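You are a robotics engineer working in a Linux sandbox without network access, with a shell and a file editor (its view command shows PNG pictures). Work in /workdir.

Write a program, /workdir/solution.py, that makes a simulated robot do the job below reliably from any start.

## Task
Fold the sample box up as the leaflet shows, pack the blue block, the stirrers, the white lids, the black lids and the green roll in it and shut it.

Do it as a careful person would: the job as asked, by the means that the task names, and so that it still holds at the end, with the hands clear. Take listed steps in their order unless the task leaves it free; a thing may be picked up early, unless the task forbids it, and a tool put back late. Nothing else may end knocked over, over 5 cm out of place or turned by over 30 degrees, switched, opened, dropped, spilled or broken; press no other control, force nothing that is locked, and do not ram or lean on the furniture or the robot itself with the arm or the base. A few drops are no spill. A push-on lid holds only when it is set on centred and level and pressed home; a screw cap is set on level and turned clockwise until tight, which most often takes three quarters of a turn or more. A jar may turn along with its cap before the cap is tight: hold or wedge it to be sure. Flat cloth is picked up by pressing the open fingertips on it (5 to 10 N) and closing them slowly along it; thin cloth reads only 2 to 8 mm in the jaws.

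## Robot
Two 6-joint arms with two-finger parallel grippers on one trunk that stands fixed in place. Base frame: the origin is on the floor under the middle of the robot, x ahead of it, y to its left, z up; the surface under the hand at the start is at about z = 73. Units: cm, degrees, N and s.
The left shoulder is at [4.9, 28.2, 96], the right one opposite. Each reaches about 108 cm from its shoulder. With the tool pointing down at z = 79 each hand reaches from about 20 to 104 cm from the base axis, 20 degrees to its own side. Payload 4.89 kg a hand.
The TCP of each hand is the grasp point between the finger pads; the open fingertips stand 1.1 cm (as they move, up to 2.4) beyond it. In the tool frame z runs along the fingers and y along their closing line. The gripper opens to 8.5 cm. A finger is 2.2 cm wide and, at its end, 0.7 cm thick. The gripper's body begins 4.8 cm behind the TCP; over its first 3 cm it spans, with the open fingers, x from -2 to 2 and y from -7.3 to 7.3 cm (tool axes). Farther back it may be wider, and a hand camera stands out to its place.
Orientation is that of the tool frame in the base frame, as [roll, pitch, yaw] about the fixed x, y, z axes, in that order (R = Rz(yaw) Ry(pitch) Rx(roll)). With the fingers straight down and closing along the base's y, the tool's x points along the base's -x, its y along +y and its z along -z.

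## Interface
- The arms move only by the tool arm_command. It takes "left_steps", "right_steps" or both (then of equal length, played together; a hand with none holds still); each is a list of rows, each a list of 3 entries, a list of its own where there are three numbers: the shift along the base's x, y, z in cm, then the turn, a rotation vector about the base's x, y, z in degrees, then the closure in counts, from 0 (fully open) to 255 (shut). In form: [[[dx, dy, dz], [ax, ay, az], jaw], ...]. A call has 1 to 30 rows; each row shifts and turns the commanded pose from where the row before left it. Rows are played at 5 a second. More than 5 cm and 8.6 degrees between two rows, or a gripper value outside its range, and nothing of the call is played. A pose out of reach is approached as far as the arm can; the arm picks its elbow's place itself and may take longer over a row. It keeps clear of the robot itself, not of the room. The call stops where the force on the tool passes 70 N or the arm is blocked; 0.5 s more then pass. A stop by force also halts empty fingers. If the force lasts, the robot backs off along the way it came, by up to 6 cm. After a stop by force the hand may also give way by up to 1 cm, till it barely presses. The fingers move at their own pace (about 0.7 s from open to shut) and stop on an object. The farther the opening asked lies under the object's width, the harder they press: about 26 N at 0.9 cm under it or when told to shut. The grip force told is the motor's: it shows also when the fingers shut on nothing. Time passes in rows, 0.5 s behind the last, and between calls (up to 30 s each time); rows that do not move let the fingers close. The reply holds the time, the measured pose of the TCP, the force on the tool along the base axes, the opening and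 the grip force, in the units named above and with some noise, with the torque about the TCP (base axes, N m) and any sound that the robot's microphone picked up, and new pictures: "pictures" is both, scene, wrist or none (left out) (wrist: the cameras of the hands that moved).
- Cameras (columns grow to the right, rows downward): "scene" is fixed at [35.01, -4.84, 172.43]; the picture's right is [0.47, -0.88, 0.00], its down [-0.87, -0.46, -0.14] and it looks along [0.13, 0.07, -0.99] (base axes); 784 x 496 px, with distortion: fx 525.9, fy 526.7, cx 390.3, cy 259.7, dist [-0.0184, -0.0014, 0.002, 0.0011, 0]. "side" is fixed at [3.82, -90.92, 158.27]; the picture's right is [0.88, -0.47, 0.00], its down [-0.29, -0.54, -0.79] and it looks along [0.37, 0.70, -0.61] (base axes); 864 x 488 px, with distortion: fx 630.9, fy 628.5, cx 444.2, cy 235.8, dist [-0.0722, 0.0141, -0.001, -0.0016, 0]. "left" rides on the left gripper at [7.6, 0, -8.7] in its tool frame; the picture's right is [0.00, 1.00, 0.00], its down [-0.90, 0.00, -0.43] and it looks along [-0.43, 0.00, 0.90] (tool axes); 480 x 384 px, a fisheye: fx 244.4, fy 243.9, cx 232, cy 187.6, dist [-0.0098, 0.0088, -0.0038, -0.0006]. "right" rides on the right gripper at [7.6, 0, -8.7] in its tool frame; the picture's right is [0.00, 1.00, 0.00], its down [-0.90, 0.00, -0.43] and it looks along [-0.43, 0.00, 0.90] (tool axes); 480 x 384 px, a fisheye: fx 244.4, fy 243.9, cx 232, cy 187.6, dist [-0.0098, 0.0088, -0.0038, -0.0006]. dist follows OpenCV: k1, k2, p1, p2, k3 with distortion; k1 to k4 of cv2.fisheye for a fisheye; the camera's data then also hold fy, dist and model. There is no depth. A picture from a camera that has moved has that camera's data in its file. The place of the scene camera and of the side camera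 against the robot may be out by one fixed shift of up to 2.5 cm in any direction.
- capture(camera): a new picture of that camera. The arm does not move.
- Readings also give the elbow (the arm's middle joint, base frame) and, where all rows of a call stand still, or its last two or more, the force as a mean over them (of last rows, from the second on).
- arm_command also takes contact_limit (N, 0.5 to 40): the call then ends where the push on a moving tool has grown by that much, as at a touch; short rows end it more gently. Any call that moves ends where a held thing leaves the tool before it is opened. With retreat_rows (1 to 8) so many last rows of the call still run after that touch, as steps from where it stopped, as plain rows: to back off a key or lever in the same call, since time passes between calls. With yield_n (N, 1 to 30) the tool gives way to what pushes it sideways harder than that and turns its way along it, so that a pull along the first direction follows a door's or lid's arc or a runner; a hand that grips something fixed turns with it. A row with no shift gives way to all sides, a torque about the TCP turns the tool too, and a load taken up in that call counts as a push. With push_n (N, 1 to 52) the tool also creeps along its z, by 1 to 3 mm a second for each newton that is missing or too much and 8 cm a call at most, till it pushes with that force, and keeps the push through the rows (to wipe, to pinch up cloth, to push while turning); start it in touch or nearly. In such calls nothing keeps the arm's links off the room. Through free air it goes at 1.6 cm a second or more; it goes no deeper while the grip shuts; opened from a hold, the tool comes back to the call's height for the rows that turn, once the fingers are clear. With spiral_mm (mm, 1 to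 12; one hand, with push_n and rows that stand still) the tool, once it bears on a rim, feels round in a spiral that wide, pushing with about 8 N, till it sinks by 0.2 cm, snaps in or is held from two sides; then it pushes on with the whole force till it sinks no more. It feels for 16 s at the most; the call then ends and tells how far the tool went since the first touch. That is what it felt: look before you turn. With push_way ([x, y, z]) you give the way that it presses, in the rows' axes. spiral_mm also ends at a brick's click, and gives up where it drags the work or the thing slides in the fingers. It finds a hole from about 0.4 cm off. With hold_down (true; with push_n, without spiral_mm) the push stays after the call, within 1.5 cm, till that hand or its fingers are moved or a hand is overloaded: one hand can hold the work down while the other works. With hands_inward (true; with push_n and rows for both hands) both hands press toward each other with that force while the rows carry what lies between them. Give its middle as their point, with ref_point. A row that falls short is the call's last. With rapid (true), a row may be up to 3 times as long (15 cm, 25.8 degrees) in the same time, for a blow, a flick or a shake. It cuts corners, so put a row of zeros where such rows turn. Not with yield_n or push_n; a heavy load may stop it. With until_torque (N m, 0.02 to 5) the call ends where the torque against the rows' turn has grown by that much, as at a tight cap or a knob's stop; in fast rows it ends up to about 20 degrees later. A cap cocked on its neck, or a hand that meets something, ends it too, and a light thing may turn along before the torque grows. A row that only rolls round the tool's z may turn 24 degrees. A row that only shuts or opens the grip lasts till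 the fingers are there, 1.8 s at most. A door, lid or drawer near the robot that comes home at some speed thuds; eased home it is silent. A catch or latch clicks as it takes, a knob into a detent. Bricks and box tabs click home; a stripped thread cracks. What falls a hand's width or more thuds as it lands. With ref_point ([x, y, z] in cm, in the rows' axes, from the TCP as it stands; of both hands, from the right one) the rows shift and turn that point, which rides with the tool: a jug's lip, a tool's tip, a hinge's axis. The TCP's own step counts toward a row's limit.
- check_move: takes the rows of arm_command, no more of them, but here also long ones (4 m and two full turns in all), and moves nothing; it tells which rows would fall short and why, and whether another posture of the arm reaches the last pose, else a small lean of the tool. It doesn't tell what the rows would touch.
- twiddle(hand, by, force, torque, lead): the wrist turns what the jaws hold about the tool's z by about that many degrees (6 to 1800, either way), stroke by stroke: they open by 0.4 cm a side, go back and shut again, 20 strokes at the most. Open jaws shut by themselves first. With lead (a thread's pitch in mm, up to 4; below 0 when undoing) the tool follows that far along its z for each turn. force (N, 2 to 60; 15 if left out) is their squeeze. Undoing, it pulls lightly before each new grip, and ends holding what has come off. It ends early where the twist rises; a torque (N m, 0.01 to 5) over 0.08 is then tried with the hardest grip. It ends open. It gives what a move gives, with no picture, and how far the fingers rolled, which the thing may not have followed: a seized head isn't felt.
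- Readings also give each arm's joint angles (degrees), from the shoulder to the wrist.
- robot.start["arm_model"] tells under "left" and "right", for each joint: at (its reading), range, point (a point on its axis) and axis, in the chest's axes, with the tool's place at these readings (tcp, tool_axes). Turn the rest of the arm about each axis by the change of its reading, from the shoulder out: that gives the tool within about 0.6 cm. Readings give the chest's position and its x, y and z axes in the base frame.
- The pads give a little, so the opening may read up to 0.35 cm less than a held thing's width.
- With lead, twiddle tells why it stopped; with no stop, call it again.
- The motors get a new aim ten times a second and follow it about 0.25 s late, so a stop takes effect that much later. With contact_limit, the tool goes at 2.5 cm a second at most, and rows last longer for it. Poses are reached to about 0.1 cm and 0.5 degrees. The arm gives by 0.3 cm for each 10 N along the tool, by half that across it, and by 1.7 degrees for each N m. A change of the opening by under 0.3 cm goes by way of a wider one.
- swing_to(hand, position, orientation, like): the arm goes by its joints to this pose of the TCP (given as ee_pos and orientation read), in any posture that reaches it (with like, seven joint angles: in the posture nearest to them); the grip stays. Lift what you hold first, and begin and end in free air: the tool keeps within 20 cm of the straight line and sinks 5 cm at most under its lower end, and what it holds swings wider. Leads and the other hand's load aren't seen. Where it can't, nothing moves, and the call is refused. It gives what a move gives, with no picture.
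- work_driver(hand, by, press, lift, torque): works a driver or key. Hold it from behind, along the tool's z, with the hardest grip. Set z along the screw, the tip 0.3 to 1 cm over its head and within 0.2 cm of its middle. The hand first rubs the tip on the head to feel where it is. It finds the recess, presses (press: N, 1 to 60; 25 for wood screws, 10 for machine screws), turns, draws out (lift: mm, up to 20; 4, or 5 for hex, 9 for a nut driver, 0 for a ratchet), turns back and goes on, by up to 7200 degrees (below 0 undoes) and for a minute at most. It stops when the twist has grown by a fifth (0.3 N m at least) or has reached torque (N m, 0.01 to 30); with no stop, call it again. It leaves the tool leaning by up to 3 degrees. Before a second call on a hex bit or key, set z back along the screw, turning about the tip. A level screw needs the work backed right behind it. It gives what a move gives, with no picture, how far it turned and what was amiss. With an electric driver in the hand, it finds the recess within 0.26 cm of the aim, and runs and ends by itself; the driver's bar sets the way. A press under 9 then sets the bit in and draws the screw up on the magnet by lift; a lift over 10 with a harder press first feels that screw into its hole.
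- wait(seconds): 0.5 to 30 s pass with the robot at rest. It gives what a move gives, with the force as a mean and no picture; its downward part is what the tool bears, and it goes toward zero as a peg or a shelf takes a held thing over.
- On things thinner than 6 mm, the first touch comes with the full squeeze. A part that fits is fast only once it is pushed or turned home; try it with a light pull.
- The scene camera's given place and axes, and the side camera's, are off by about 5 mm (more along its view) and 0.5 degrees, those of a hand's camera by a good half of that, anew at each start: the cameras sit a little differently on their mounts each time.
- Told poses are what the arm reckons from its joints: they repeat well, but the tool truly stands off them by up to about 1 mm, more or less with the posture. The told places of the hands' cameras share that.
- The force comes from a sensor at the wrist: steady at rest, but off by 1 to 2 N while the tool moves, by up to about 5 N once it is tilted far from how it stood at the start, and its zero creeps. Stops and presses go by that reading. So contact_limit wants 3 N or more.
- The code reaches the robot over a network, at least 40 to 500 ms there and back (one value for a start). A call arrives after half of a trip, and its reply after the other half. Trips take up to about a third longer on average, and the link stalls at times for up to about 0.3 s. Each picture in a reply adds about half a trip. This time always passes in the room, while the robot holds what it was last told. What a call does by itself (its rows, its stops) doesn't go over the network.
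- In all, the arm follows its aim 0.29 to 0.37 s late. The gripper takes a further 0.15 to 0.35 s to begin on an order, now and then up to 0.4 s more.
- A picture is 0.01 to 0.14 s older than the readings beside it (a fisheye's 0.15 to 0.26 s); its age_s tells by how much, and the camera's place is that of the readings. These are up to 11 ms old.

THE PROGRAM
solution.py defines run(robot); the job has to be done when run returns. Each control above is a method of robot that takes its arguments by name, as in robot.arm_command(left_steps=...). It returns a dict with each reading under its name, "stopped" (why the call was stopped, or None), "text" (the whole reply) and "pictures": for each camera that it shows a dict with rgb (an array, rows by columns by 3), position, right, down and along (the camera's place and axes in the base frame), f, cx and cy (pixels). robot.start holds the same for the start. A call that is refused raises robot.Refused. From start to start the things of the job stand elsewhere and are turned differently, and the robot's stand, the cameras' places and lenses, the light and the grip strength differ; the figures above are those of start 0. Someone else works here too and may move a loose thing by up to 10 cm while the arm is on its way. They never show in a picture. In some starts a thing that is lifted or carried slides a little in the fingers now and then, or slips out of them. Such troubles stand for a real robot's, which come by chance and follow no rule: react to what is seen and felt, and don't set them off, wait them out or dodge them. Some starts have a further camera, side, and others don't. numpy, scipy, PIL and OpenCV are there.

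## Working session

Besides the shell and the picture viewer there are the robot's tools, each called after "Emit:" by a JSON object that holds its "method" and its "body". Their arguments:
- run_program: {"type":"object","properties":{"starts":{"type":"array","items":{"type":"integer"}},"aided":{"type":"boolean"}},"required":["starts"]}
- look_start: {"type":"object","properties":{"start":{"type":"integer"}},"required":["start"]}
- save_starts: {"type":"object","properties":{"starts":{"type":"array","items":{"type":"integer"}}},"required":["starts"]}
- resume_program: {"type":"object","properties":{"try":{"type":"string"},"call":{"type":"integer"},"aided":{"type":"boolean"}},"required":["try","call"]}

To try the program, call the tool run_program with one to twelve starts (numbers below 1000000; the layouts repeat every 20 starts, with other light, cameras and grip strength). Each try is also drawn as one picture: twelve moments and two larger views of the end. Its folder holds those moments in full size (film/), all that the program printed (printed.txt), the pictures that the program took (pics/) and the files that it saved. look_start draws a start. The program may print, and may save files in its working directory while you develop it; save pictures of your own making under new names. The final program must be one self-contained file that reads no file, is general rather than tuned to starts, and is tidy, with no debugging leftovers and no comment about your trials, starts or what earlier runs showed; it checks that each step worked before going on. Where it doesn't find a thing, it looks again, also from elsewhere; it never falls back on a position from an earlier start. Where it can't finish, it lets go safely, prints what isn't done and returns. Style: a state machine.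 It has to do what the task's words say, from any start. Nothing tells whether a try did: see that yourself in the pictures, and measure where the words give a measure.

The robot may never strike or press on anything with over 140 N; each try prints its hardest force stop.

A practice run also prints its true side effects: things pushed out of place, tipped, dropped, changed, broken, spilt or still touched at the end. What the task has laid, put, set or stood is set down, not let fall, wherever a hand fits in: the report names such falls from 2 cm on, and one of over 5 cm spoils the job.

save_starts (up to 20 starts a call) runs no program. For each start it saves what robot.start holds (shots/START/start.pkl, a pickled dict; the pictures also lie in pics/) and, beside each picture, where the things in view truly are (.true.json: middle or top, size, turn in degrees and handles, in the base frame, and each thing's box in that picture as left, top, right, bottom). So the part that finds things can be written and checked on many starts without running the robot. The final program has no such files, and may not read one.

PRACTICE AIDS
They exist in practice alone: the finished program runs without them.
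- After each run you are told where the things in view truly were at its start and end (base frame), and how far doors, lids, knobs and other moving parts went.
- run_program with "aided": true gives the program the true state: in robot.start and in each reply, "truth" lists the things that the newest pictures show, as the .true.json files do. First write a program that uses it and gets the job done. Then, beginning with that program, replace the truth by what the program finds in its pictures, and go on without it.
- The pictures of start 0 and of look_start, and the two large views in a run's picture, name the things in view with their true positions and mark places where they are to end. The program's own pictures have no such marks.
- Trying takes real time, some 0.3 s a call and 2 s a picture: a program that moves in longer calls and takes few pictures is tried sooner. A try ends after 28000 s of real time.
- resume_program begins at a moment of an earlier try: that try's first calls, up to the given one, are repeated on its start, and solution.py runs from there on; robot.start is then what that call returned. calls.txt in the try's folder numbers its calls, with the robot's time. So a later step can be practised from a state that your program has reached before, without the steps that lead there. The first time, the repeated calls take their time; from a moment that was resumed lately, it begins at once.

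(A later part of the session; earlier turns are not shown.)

View /workdir/runs/042_start109/film.png

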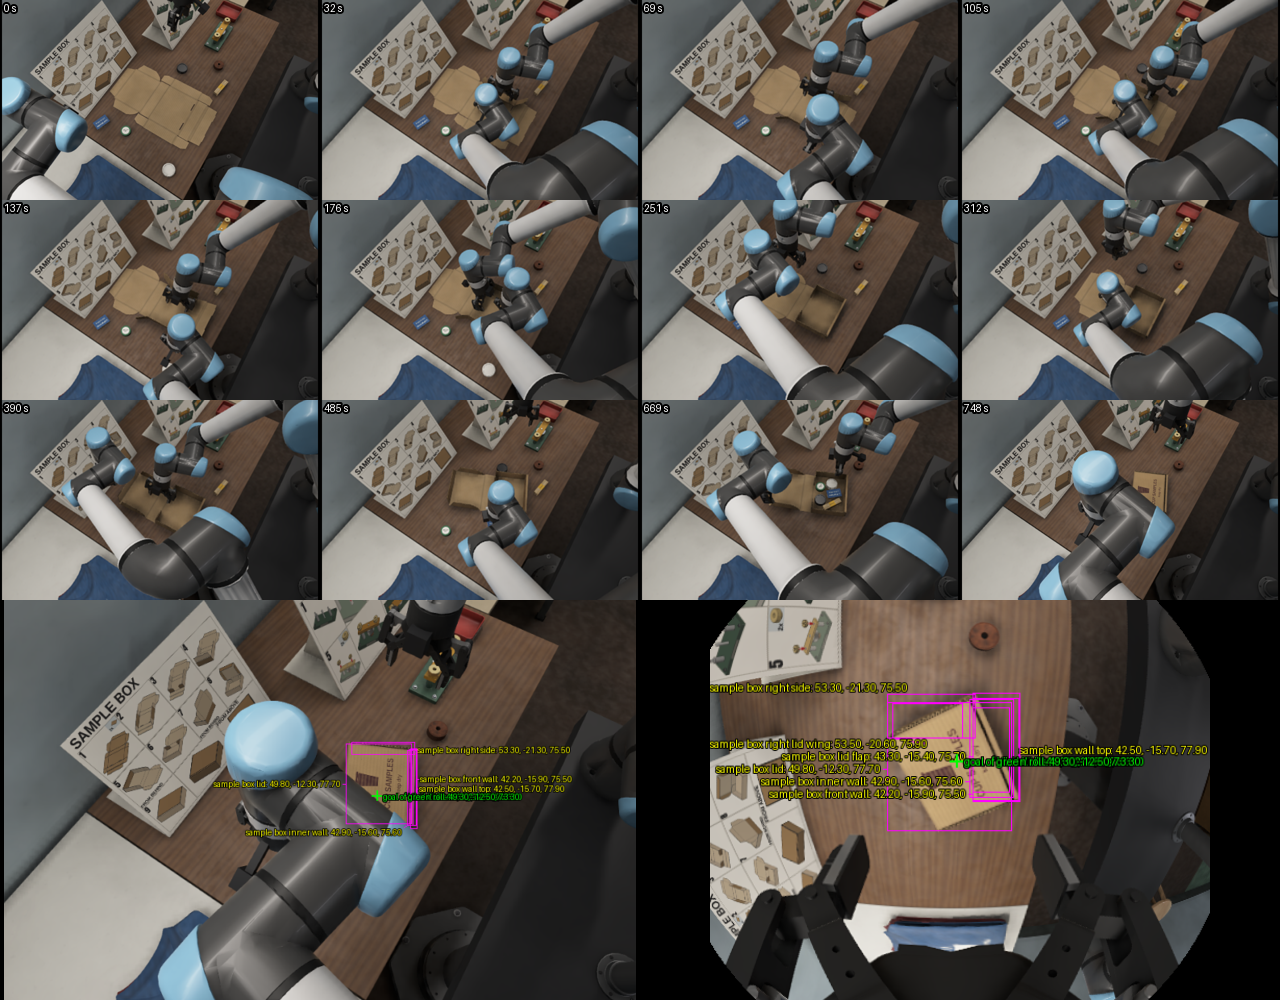

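View /workdir/runs/042_start102/film.png

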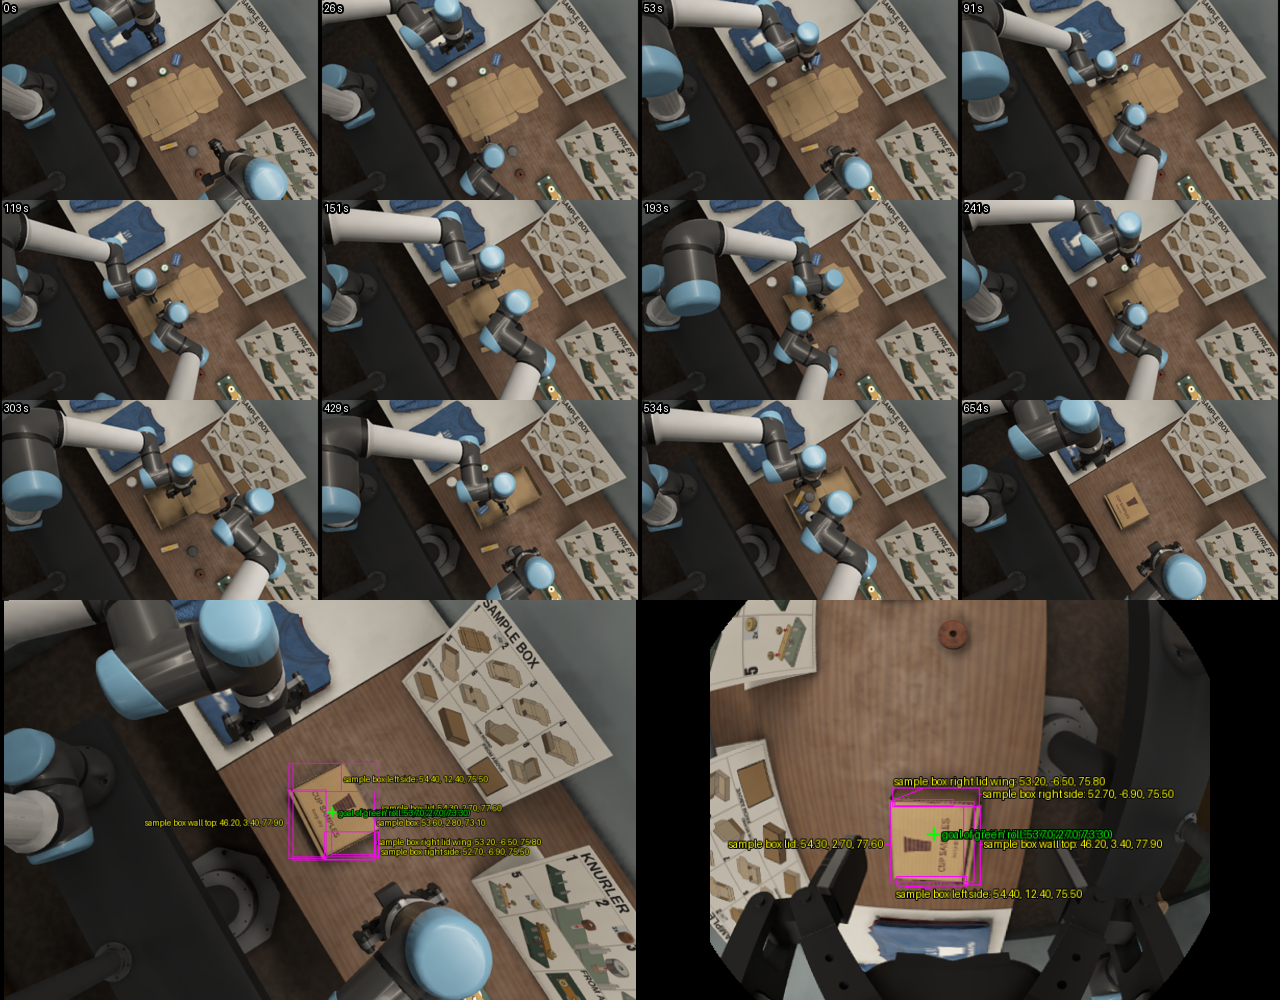

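View /workdir/runs/042_start111/film.png

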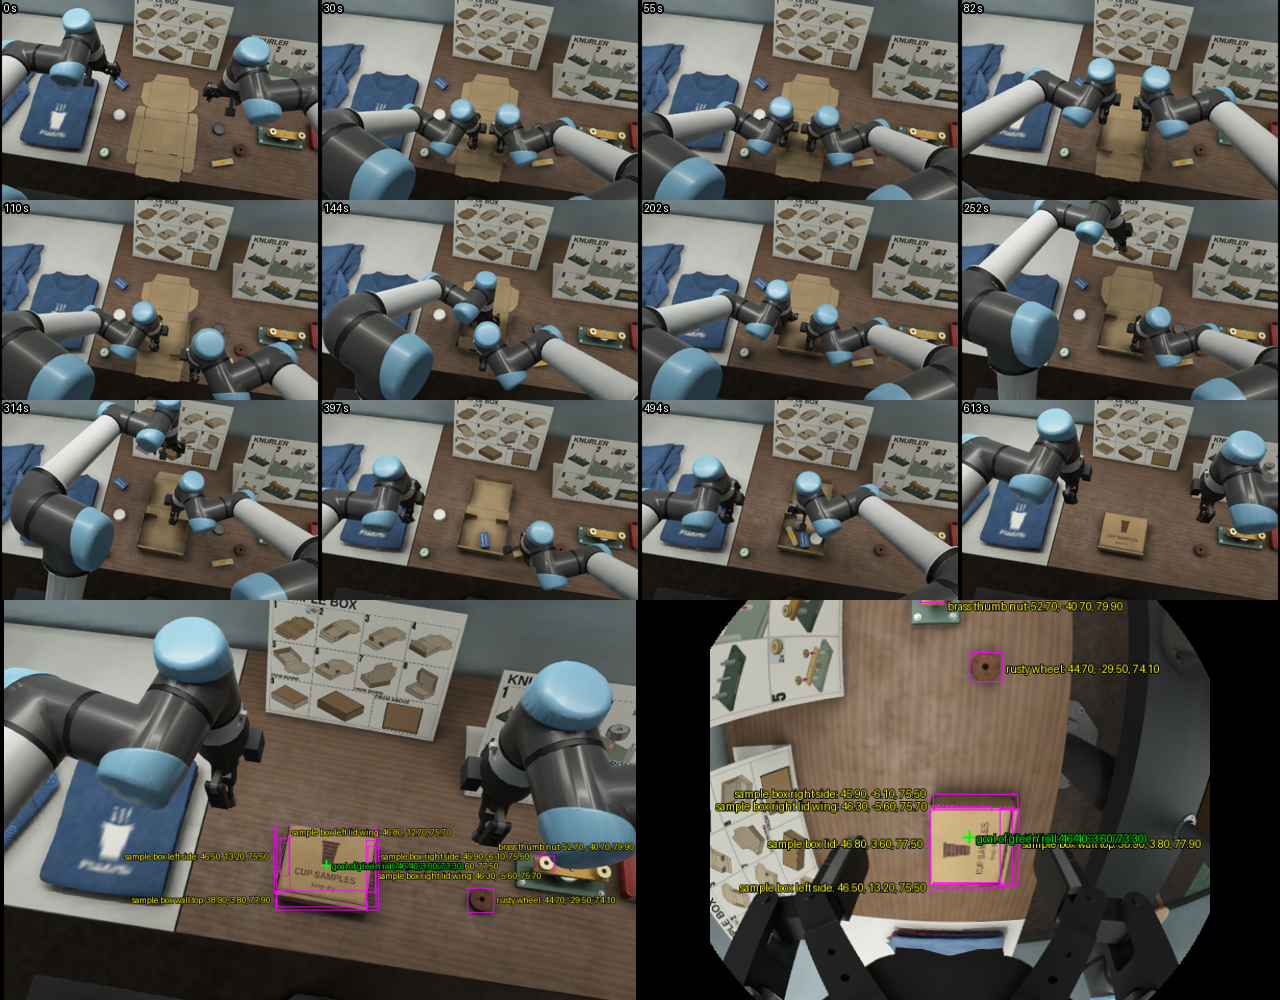

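```bash
cd /workdir && cat dev/p[0-9]_*.py | cmp - solution.py && echo same; ls runs/042_start109 runs/042_start109/film; ls runs/042_start109/pics | grep png | wc -l; head -c 1500 runs/042_start109/calls.txt
```

```text
same
runs/042_start109:
calls.txt
film
film.png
pics
printed.txt
solution.py

runs/042_start109/film:
00_0s.png
01_32s.png
02_69s.png
03_105s.png
04_137s.png
05_176s.png
06_251s.png
07_312s.png
08_390s.png
09_485s.png
10_669s.png
11_748s.png
81
1 3.8 s arm_command
2 4.0 s capture
3 4.5 s capture
4 8.9 s arm_command
5 9.2 s capture
6 9.6 s capture
7 15.1 s arm_command
8 17.9 s arm_command
9 19.6 s arm_command
10 19.8 s capture
11 21.7 s arm_command
12 23.9 s arm_command
13 25.6 s arm_command
14 32.5 s arm_command
15 34.9 s arm_command
16 37.8 s arm_command
17 38.1 s capture
18 38.5 s capture
19 41.2 s arm_command
20 43.9 s arm_command
21 45.6 s arm_command
22 45.9 s capture
23 47.7 s arm_command
24 49.9 s arm_command
25 51.6 s arm_command
26 58.5 s arm_command
27 60.9 s arm_command
28 63.9 s arm_command
29 64.1 s capture
30 64.5 s capture
31 69.0 s arm_command
32 71.8 s arm_command
33 73.4 s arm_command
34 73.7 s capture
35 79.3 s arm_command
36 83.3 s arm_command
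37 89.1 s arm_command
38 89.3 s capture
39 89.7 s capture
40 94.3 s arm_command
41 97.1 s arm_command
42 98.8 s arm_command
43 99.1 s capture
44 105.4 s arm_command
45 109.3 s arm_command
46 115.1 s arm_command
47 115.3 s capture
48 115.7 s capture
49 118.8 s arm_command
50 121.6 s arm_command
51 123.3 s arm_command
52 123.5 s capture
53 126.5 s arm_command
54 127.8 s arm_command
55 130.0 s arm_command
56 131.9 s arm_command
57 133.2 s arm_command
58 137.4 s arm_command
59 141.5 s arm_command
60 141.8 s capture
61 142.2 s capture
62 146.7 s arm_command
63 149.5 s arm_command
64 151.2 s arm_command
65 151.4 s capture
66 158.6 s arm_command
67 163.1 s arm_command
68 167.1 s arm_command
69 169.4 s arm_command
70 173.6 s arm_command
71 176.1 s arm_command
72 18
```

```bash
cd /workdir && awk '$2>335 && $2<500' runs/042_start109/calls.txt | tr '\n' ';' ; echo; ls runs/042_start109/pics | grep png | tr '\n' ' '; ls runs/042_start109/pics | head -8
```

```text
138 336.6 s arm_command;139 338.3 s arm_command;140 338.6 s capture;141 341.6 s arm_command;142 342.9 s arm_command;143 345.1 s arm_command;144 346.8 s arm_command;145 348.0 s arm_command;146 354.9 s arm_command;147 357.0 s arm_command;148 361.0 s arm_command;149 361.2 s capture;150 361.6 s capture;151 366.1 s arm_command;152 369.4 s arm_command;153 371.1 s arm_command;154 371.3 s capture;155 374.5 s arm_command;156 375.8 s arm_command;157 378.0 s arm_command;158 379.7 s arm_command;159 380.9 s arm_command;160 387.8 s arm_command;161 389.7 s arm_command;162 395.4 s arm_command;163 395.6 s capture;164 396.0 s capture;165 399.2 s arm_command;166 399.5 s check_move;167 405.4 s arm_command;168 405.6 s capture;169 406.1 s check_move;170 408.1 s arm_command;171 410.0 s arm_command;172 411.8 s arm_command;173 413.1 s arm_command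;174 415.9 s arm_command;175 418.2 s arm_command;176 419.4 s arm_command;177 421.9 s arm_command;178 423.2 s arm_command;179 424.3 s arm_command;180 425.3 s arm_command;181 427.8 s arm_command;182 429.1 s arm_command;183 431.6 s arm_command;184 434.4 s arm_command;185 436.4 s arm_command;186 439.1 s arm_command;187 441.6 s arm_command;188 443.6 s arm_command;189 449.3 s arm_command;190 449.6 s capture;191 450.0 s capture;192 453.2 s arm_command;193 453.5 s capture;194 453.9 s capture;195 456.3 s arm_command;196 460.6 s arm_command;197 460.9 s capture;198 464.9 s arm_command;199 465.1 s check_move;200 470.5 s arm_command;201 470.9 s capture;202 471.5 s check_move;203 473.5 s arm_command;204 475.3 s arm_command;205 477.2 s arm_command;206 478.4 s arm_command;207 481.9 s arm_command;208 483.7 s arm_command;209 485.0 s arm_command;210 487.5 s arm_command;211 490.5 s arm_command;212 493.6 s arm_command;213 498.3 s arm_command;214 498.5 s capture;215 499.0 s capture;
000_left.png 000_right.png 000_scene.png 000_side.png 002_left.png 003_right.png 006_left.png 007_right.png 012_right.png 022_left.png 023_right.png 028_left.png 038_left.png 039_right.png 044_left.png 050_left.png 051_right.png 056_right.png 062_left.png 063_right.png 068_left.png 078_left.png 079_right.png 084_left.png 095_left.png 096_right.png 101_right.png 106_left.png 107_right.png 112_left.png 117_left.png 118_right.png 123_left.png 129_left.png 130_right.png 134_right.png 142_left.png 143_right.png 148_left.png 153_left.png 154_right.png 158_right.png 168_left.png 169_right.png 173_left.png 183_left.png 184_right.png 189_left.png 199_left.png 200_right.png 204_left.png 228_left.png 229_right.png 231_left.png 232_right.png 236_right.png 240_left.png 254_left.png 255_right.png 258_right.png 263_right.png 273_left.png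 274_right.png 277_right.png 282_left.png 296_left.png 297_right.png 300_right.png 304_right.png 318_left.png 319_right.png 322_right.png 326_left.png 340_left.png 341_right.png 344_right.png 349_left.png 357_left.png 358_right.png 372_left.png 373_right.png 000_left.json
000_left.png
000_right.json
000_right.png
000_scene.json
000_scene.png
000_side.json
000_side.png
```

```bash
cd /workdir && python3 - <<'E'
from PIL import Image, ImageDraw
fs=['189_left','199_left','200_right','204_left','228_left','229_right','231_left','232_right','236_right']
W=Image.new('RGB',(480*3,384*3))
for i,f in enumerate(fs):
    im=Image.open(f'runs/042_start109/pics/{f}.png').convert('RGB'); ImageDraw.Draw(im).text((5,5),f,fill=(255,255,0)); W.paste(im,(480*(i%3),384*(i//3)))
W.save('pics/a.png')
E
cat runs/042_start109/pics/204_left.json; ls runs/042_start109/pics | grep -v 'png' | tail -3
```

```text
{"position": [74.18, 17.09, 91.98], "right": [-0.9473, 0.3202, -0.0058], "down": [0.2871, 0.8571, 0.4278], "along": [0.142, 0.4036, -0.9038], "f": 244.4, "cx": 232.0, "cy": 187.6, "fy": 243.9, "dist": [-0.0098, 0.0088, -0.0038, -0.0006], "model": "fisheye", "age_s": 0.198}358_right.json
372_left.json
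373_right.json
```

View /workdir/pics/a.png

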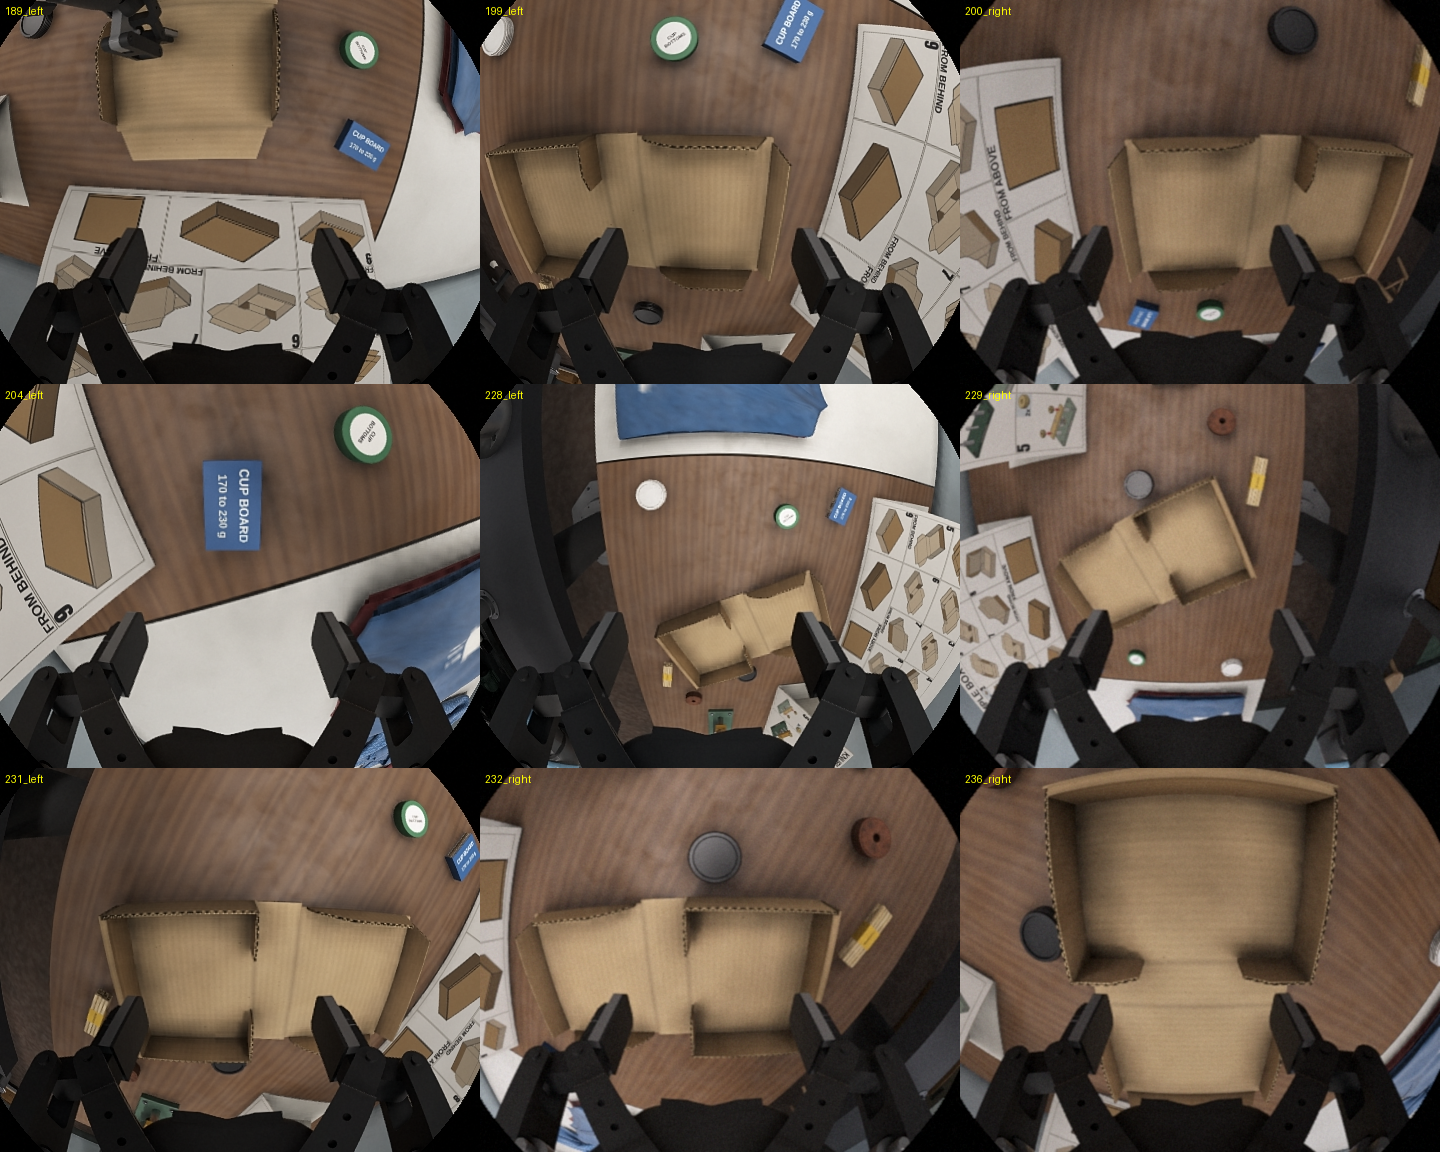

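```bash
cd /workdir && cat > dev/ends.py <<'E'
"""ends.py run : the last inside view and the last two hand views of each start"""
import sys, glob, os
from PIL import Image, ImageDraw
ds = sorted(glob.glob(f'/workdir/runs/{sys.argv[1]}_*'))
W = Image.new('RGB', (320*4+0, 256*((len(ds)+1)//2)))
for i, d in enumerate(ds):
    fs = sorted(glob.glob(d+'/pics/*.png'), key=lambda f: int(os.path.basename(f).split('_')[0]))
    nums = [int(os.path.basename(f).split('_')[0]) for f in fs]
    singles = [f for f, n in zip(fs, nums) if n-1 not in nums and n+1 not in nums]
    for k, f in enumerate((singles[-2], fs[-1])):
        im = Image.open(f).convert('RGB').resize((320, 256), Image.LANCZOS)
        ImageDraw.Draw(im).text((4, 4), os.path.basename(d)+' '+os.path.basename(f), fill=(255, 255, 0))
        W.paste(im, (320*(2*(i % 2)+k), 256*(i//2)))
W.save('/workdir/pics/a.png')
E
python3 dev/ends.py 042; ls runs/042_start104/pics | grep png | tail -32 | tr '\n' ' '; awk '$1>232' runs/042_start104/calls.txt | tr '\n' ';' | sed 's/ s arm_command//g'
```

```text
201_right.png 205_left.png 219_left.png 220_right.png 224_left.png 228_right.png 242_left.png 243_right.png 247_left.png 251_left.png 265_left.png 266_right.png 269_left.png 273_right.png 286_left.png 287_right.png 289_left.png 290_right.png 294_left.png 298_right.png 312_left.png 313_right.png 316_left.png 320_left.png 334_left.png 335_right.png 338_left.png 342_right.png 351_left.png 352_right.png 365_left.png 366_right.png 233 596.3;234 597.9;235 600.0;236 601.9;237 603.1;238 605.2;239 608.4;240 613.0;241 613.5 s capture;242 614.2 s capture;243 617.5;244 618.0 s capture;245 618.7 s capture;246 621.5;247 626.0;248 626.5 s capture;249 631.0;250 631.6 s check_move;251 635.4;252 635.9 s capture;253 636.9 s check_move;254 639.2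;255 641.4;256 643.6;257 645.2;258 646.5;259 648.6;260 650.2;261 653.2;262 656.6;263 659.5;264 664.5;265 665.0 s capture;266 665.8 s capture;267 668.6;268 673.2;269 673.7 s capture;270 675.5;271 676.2 s check_move;272 679.8;273 680.2 s capture;274 681.2 s check_move;275 683.6;276 685.8;277 688.0;278 689.6;279 691.1;280 693.0;281 694.5;282 697.5;283 700.9;284 704.2;285 709.0;286 709.5 s capture;287 710.2 s capture;288 713.0;289 717.6;290 718.1 s capture;291 723.3;292 725.9;293 728.6;294 729.1 s capture;295 731.9;296 734.9;297 742.5;298 744.7;299 747.9;300 750.5;301 754.6;302 755.1 s capture;303 755.9 s capture;304 761.8;305 763.8;306 765.8;307 773.0;308 774.5;309 790.8;310 793.2;311 795.6;312 798.8;313 800.8;314 805.6;315 806.0 s capture;316 806.8 s capture;317 810.6;
```

View /workdir/pics/a.png

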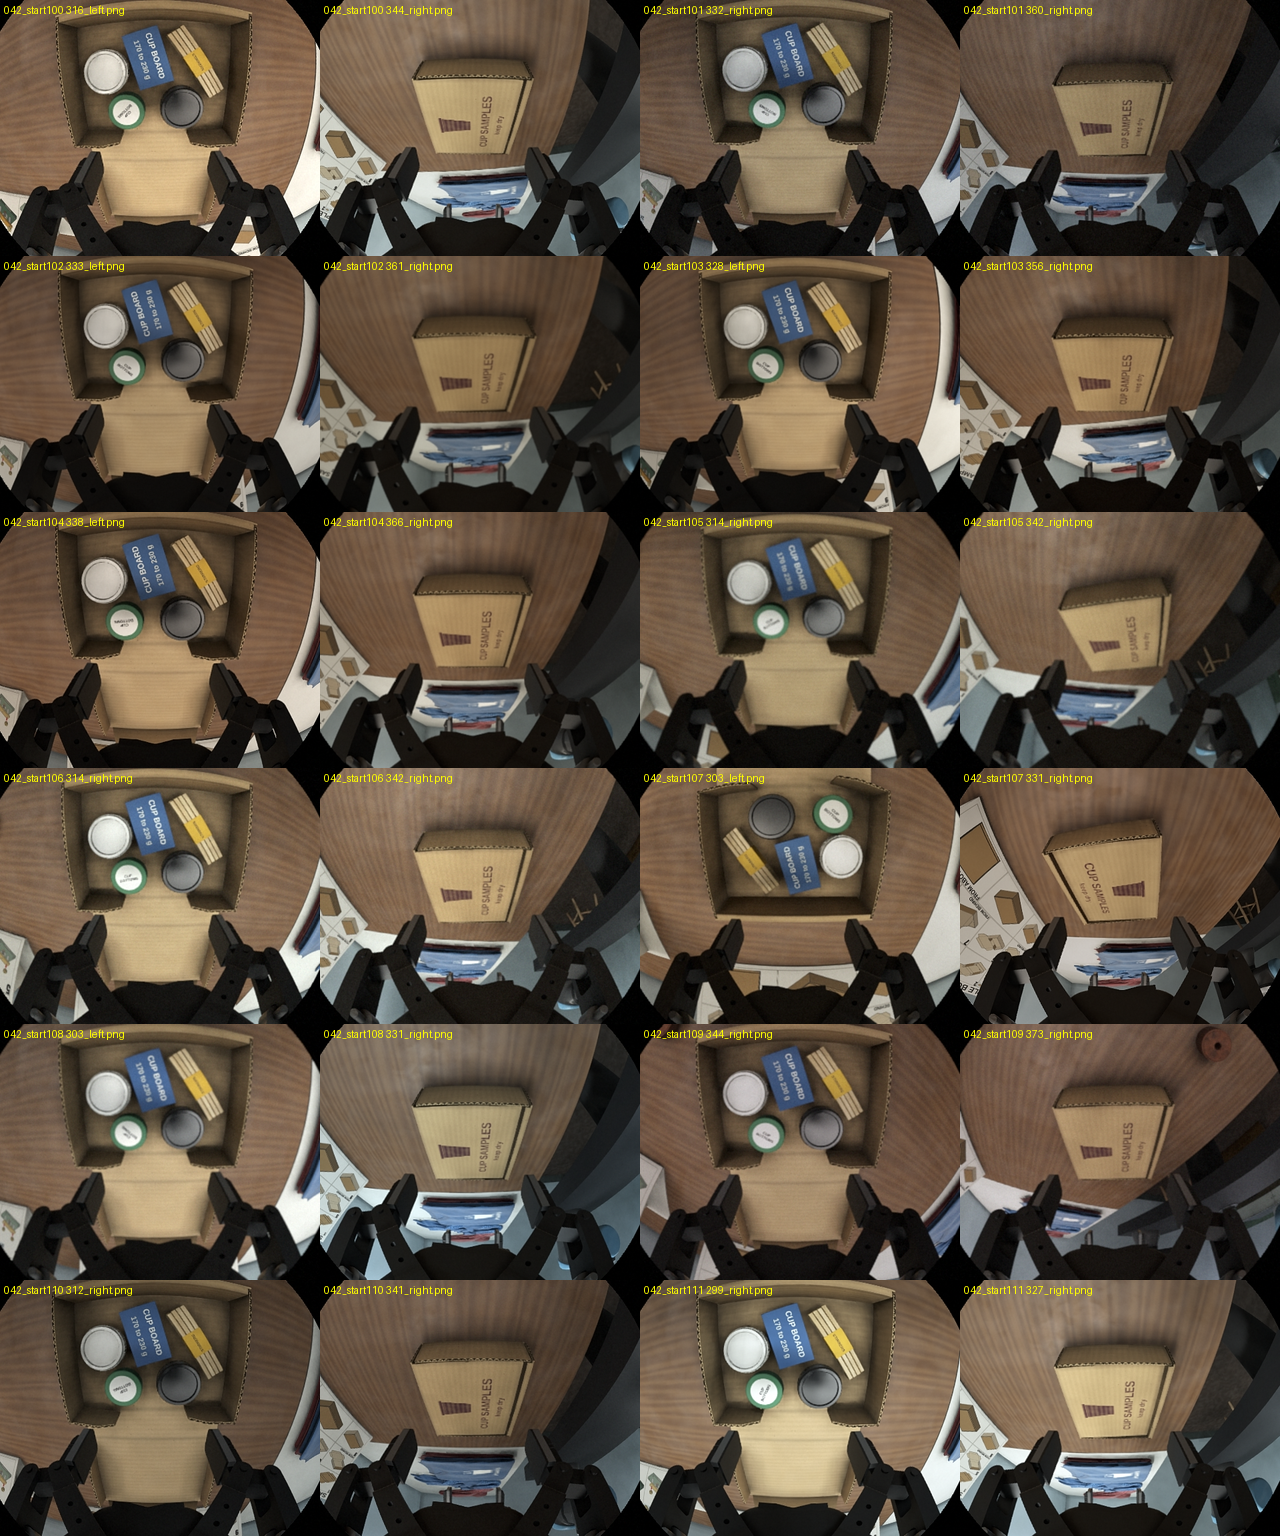

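```bash
cd /workdir && awk '$1>222 && $1<252' runs/042_start104/calls.txt | tr '\n' ';' | sed 's/ s arm_command//g'; python3 - <<'E'
from PIL import Image, ImageDraw
fs=['273_right','287_right','290_right','298_right']
W=Image.new('RGB',(480*4,384))
for i,f in enumerate(fs):
    im=Image.open(f'runs/042_start104/pics/{f}.png').convert('RGB'); ImageDraw.Draw(im).text((5,5),f,fill=(255,255,0)); W.paste(im,(480*(i%4),384*(i//4)))
W.resize((1440,288)).save('pics/a.png')
E
```

```text
223 573.0;224 577.6;225 578.0 s capture;226 582.5;227 583.2 s check_move;228 587.0;229 587.4 s capture;230 588.4 s check_move;231 591.2;232 593.4;233 596.3;234 597.9;235 600.0;236 601.9;237 603.1;238 605.2;239 608.4;240 613.0;241 613.5 s capture;242 614.2 s capture;243 617.5;244 618.0 s capture;245 618.7 s capture;246 621.5;247 626.0;248 626.5 s capture;249 631.0;250 631.6 s check_move;251 635.4;
```

View /workdir/pics/a.png

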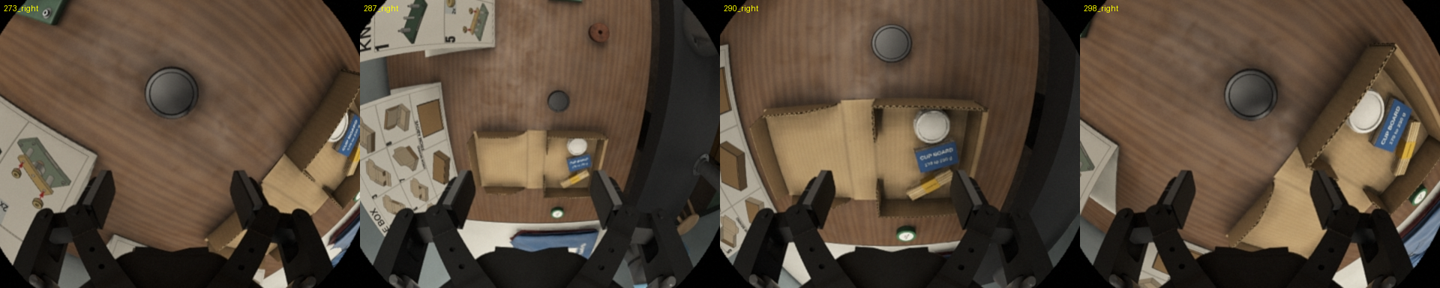

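Emit:
{"method": "run_program", "body": {"starts": [112,113,114,115,116,117,118,119,120,127,129,124]}}

```text
start 112: the program ran to its end; ended at 665 s after 327 calls; force stops 0; side effects: none; picture: runs/043_start112/film.png
truly, at the start (base frame, cm): sample box middle [45.1, 2.3, 73.1], turned -100.0 degrees; blue block middle [65.4, 22.5, 73.8], turned 177.0 degrees; sample box inside top [45.3, 2.3, 73.3], turned -100.0 degrees; stirrers middle [46.8, -19.1, 73.8], turned -60.0 degrees; white lids middle [45.7, 23.5, 73.8], turned -85.0 degrees; black lids middle [61.9, -29.7, 73.8], turned 75.0 degrees; green roll middle [55.3, 21.9, 73.8], turned 41.0 degrees; sample box right back ear middle [52.9, -11.2, 73.1], turned to 0.0 degrees (shut 90.0, open 0.0); folded blue t-shirt middle [53.1, 45.8, 75.9], turned -89.0 degrees; sample box right lid wing middle [62.8, -11.8, 73.1], turned to 0.0 degrees (shut 90.0, open 0.0); sample box right side middle [43.1, -9.5, 73.1], turned to 0.0 degrees (shut 90.0, open 0.0); folded red t-shirt middle [53.8, 46.1, 73.9], turned -91.0 degrees; sample box back wall middle [55.0, 0.6, 73.1], turned to -0.0 degrees (shut 90.0, open 0.0); sample box lid middle [64.3, -1.0, 73.1], turned to 0.0 degrees (shut 90.0, open 0.0); sample box left back ear middle [56.9, 12.5, 73.1], turned to 0.0 degrees (shut 90.0, open 0.0); sample box left side middle [47.1, 14.1, 73.1], turned to 0.0 degrees (shut 90.0, open 0.0)
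truly, at the end (base frame, cm): sample box middle [46.0, 2.6, 73.1], turned -95.0 degrees; blue block middle [43.9, 2.0, 74.1], turned -168.0 degrees; sample box inside top [46.2, 2.6, 73.3], turned -95.0 degrees; stirrers middle [45.0, 7.5, 74.1], turned 30.0 degrees; white lids middle [44.9, -3.1, 74.1], turned -130.0 degrees; black lids middle [50.0, 5.4, 74.1], turned 57.0 degrees; green roll middle [50.1, -1.2, 74.1], turned 58.0 degrees; sample box left lid wing middle [47.2, 11.7, 75.9], turned to 91.1 degrees (shut 90.0, open 0.0); sample box left side middle [46.8, 12.2, 75.5], turned to 90.5 degrees (shut 90.0, open 0.0); sample box left back ear middle [53.9, 8.9, 75.5], turned to 89.4 degrees (shut 90.0, open 0.0); sample box lid middle [46.7, 2.5, 77.7], turned to 94.1 degrees (shut 90.0, open 0.0); sample box right lid wing middle [45.7, -6.7, 75.9], turned to 89.6 degrees (shut 90.0, open 0.0); sample box right side middle [45.2, -7.1, 75.5], turned to 89.5 degrees (shut 90.0, open 0.0); sample box left front ear middle [39.3, 9.9, 75.5], turned to 89.6 degrees (shut 90.0, open 0.0); sample box right back ear middle [52.8, -5.0, 75.5], turned to 89.5 degrees (shut 90.0, open 0.0); sample box wall top middle [38.7, 3.2, 77.9], turned to 85.9 degrees (shut 90.0, open 0.0)
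truly, parts that move: sample box right back ear turns from 90 (shut) to 0 (open) degrees: 0 at the start, -51.3 to 168.2 on the way, 89.5 at the end; sample box right lid wing turns from 90 (shut) to 0 (open) degrees: 0 at the start, -0.5 to 170.6 on the way, 89.6 at the end; sample box right side turns from 90 (shut) to 0 (open) degrees: 0 at the start, 0 to 153.8 on the way, 89.5 at the end; sample box back wall turns from 90 (shut) to 0 (open) degrees: -0 at the start, -0 to 40.4 on the way, 8.9 at the end; sample box lid turns from 90 (shut) to 0 (open) degrees: 0 at the start, -2.5 to 94.1 on the way, 94.1 at the end; sample box left back ear turns from 90 (shut) to 0 (open) degrees: 0 at the start, -51.7 to 166.5 on the way, 89.4 at the end; sample box left side turns from 90 (shut) to 0 (open) degrees: 0 at the start, 0 to 153.9 on the way, 90.5 at the end; sample box left front ear turns from 90 (shut) to 0 (open) degrees: -0 at the start, -51.8 to 158 on the way, 89.6 at the end
CHECK_FOLD: the back wall rests at 3 degrees
CHECK_FOLD: the back wall rests at 5 degrees
The box is folded, packed and shut.

start 113: the program ran to its end; ended at 704 s after 329 calls; force stops 0; side effects: none; picture: runs/043_start113/film.png
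truly, at the start (base frame, cm): sample box middle [54.0, 5.8, 73.1], turned -124.0 degrees; blue block middle [76.3, 25.9, 73.8], turned -97.0 degrees; sample box inside top [54.1, 5.7, 73.3], turned -124.0 degrees; stirrers middle [47.1, -12.8, 73.8], turned -175.0 degrees; white lids middle [45.7, 25.8, 73.8], turned -112.0 degrees; black lids middle [45.0, -28.0, 73.8], turned 34.0 degrees; green roll middle [66.6, 24.4, 73.8], turned 65.0 degrees; sample box right back ear middle [55.5, -9.8, 73.1], turned to 0.0 degrees (shut 90.0, open 0.0); sample box right lid wing middle [64.2, -14.5, 73.1], turned to 0.0 degrees (shut 90.0, open 0.0); sample box right side middle [47.2, -4.2, 73.1], turned to 0.0 degrees (shut 90.0, open 0.0); sample box back wall middle [62.3, 0.1, 73.1], turned to -0.0 degrees (shut 90.0, open 0.0); folded blue t-shirt middle [63.1, 50.8, 75.9], turned -89.0 degrees; rusty wheel middle [54.7, -29.5, 74.1], turned -90.0 degrees; sample box lid middle [70.1, -5.2, 73.1], turned to 0.0 degrees (shut 90.0, open 0.0); folded red t-shirt middle [63.8, 51.1, 73.9], turned -91.0 degrees; sample box right front ear middle [38.8, 1.6, 73.1], turned to -0.0 degrees (shut 90.0, open 0.0)
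truly, at the end (base frame, cm): sample box middle [54.8, 5.8, 73.1], turned -121.0 degrees; blue block middle [52.6, 6.1, 74.1], turned 167.0 degrees; sample box inside top [54.9, 5.7, 73.3], turned -121.0 degrees; stirrers middle [55.6, 10.7, 74.1], turned -176.0 degrees; white lids middle [51.3, 1.3, 74.1], turned 148.0 degrees; black lids middle [59.5, 6.7, 74.1], turned -6.0 degrees; green roll middle [56.6, 0.6, 74.1], turned 41.0 degrees; sample box wall top middle [48.5, 9.5, 77.9], turned to 83.2 degrees (shut 90.0, open 0.0); sample box left front ear middle [51.9, 15.3, 75.5], turned to 89.6 degrees (shut 90.0, open 0.0); sample box lid middle [55.4, 5.4, 77.9], turned to 92.5 degrees (shut 90.0, open 0.0); sample box lid flap middle [49.2, 9.1, 76.0], turned to 87.1 degrees (shut 90.0, open 0.0); sample box inner wall middle [48.8, 9.3, 75.6], turned to 95.8 degrees (shut 90.0, open 0.0); sample box front wall middle [48.2, 9.7, 75.5], turned to 89.4 degrees (shut 90.0, open 0.0); sample box left lid wing middle [59.8, 13.4, 76.1], turned to 91.6 degrees (shut 90.0, open 0.0); sample box left side middle [59.7, 14.0, 75.5], turned to 90.1 degrees (shut 90.0, open 0.0); rusty wheel middle [54.7, -29.5, 74.1], turned -90.0 degrees
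truly, parts that move: sample box right back ear turns from 90 (shut) to 0 (open) degrees: 0 at the start, -52.7 to 168.1 on the way, 89.5 at the end; sample box right lid wing turns from 90 (shut) to 0 (open) degrees: 0 at the start, 0 to 168.8 on the way, 90.4 at the end; sample box right side turns from 90 (shut) to 0 (open) degrees: 0 at the start, 0 to 154.2 on the way, 89.5 at the end; sample box back wall turns from 90 (shut) to 0 (open) degrees: -0 at the start, -0.1 to 81.9 on the way, 10.4 at the end; sample box lid turns from 90 (shut) to 0 (open) degrees: 0 at the start, -2.3 to 93 on the way, 92.5 at the end; sample box right front ear turns from 90 (shut) to 0 (open) degrees: -0 at the start, -52.7 to 155.1 on the way, 89.6 at the end; sample box left front ear turns from 90 (shut) to 0 (open) degrees: -0 at the start, -49.2 to 155.4 on the way, 89.6 at the end; sample box front wall turns from 90 (shut) to 0 (open) degrees: -0 at the start, -0 to 92.9 on the way, 89.4 at the end
CHECK_FOLD: the back wall rests at 2 degrees
The box is folded, packed and shut.

start 114: the program ran to its end; ended at 661 s after 316 calls; force stops 0; side effects: none; picture: runs/043_start114/film.png
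truly, at the start (base frame, cm): sample box middle [44.7, 2.4, 73.1], turned -88.0 degrees; blue block middle [55.0, 22.2, 73.8], turned -165.0 degrees; sample box inside top [44.8, 2.4, 73.3], turned -88.0 degrees; stirrers middle [44.3, -24.6, 73.8], turned -86.0 degrees; white lids middle [41.7, 22.7, 73.8], turned 107.0 degrees; black lids middle [51.0, -18.0, 73.8], turned 159.0 degrees; green roll middle [28.8, 20.7, 73.8], turned 69.0 degrees; folded blue t-shirt middle [48.1, 45.8, 75.9], turned -89.0 degrees; sample box right back ear middle [55.0, -9.3, 73.1], turned to 0.0 degrees (shut 90.0, open 0.0); folded red t-shirt middle [48.8, 46.1, 73.9], turned -91.0 degrees; sample box right side middle [45.0, -9.6, 73.1], turned to 0.0 degrees (shut 90.0, open 0.0); sample box right lid wing middle [64.8, -8.0, 73.1], turned to 0.0 degrees (shut 90.0, open 0.0); sample box left lid wing middle [64.2, 13.9, 73.1], turned to 0.0 degrees (shut 90.0, open 0.0); sample box left back ear middle [54.3, 14.6, 73.1], turned to 0.0 degrees (shut 90.0, open 0.0); sample box back wall middle [54.7, 2.7, 73.1], turned to -0.0 degrees (shut 90.0, open 0.0); sample box lid middle [64.2, 2.9, 73.1], turned to 0.0 degrees (shut 90.0, open 0.0)
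truly, at the end (base frame, cm): sample box middle [45.3, 2.8, 73.1], turned -90.0 degrees; blue block middle [43.2, 2.2, 74.1], turned -163.0 degrees; sample box inside top [45.5, 2.8, 73.3], turned -90.0 degrees; stirrers middle [43.4, 7.7, 74.1], turned -145.0 degrees; white lids middle [44.6, -3.0, 74.1], turned 54.0 degrees; black lids middle [49.1, 6.3, 74.1], turned 131.0 degrees; green roll middle [49.5, -0.4, 74.1], turned 91.0 degrees; sample box left lid wing middle [45.7, 12.0, 75.9], turned to 90.1 degrees (shut 90.0, open 0.0); sample box left side middle [45.3, 12.4, 75.5], turned to 89.6 degrees (shut 90.0, open 0.0); sample box left back ear middle [52.6, 9.8, 75.5], turned to 89.4 degrees (shut 90.0, open 0.0); sample box right lid wing middle [45.8, -6.3, 75.9], turned to 92.4 degrees (shut 90.0, open 0.0); sample box lid middle [46.0, 2.8, 77.7], turned to 93.8 degrees (shut 90.0, open 0.0); sample box right side middle [45.4, -6.9, 75.5], turned to 89.9 degrees (shut 90.0, open 0.0); sample box right back ear middle [52.7, -4.2, 75.5], turned to 89.4 degrees (shut 90.0, open 0.0); sample box left front ear middle [38.0, 9.5, 75.5], turned to 89.6 degrees (shut 90.0, open 0.0); sample box wall top middle [38.0, 2.7, 77.8], turned to 92.8 degrees (shut 90.0, open 0.0)
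truly, parts that move: sample box right back ear turns from 90 (shut) to 0 (open) degrees: 0 at the start, -61 to 167 on the way, 89.4 at the end; sample box right side turns from 90 (shut) to 0 (open) degrees: 0 at the start, 0 to 156.6 on the way, 89.9 at the end; sample box right lid wing turns from 90 (shut) to 0 (open) degrees: 0 at the start, 0 to 172 on the way, 92.4 at the end; sample box left lid wing turns from 90 (shut) to 0 (open) degrees: 0 at the start, 0 to 170.9 on the way, 90.1 at the end; sample box left back ear turns from 90 (shut) to 0 (open) degrees: 0 at the start, -53.8 to 169.9 on the way, 89.4 at the end; sample box back wall turns from 90 (shut) to 0 (open) degrees: -0 at the start, -0 to 82.1 on the way, 10.7 at the end; sample box lid turns from 90 (shut) to 0 (open) degrees: 0 at the start, -2.4 to 93.9 on the way, 93.8 at the end; sample box left side turns from 90 (shut) to 0 (open) degrees: 0 at the start, 0 to 154.5 on the way, 89.6 at the end
The box is folded, packed and shut.

start 115: the program ran to its end; ended at 719 s after 303 calls; force stops 0; side effects: none; picture: runs/043_start115/film.png
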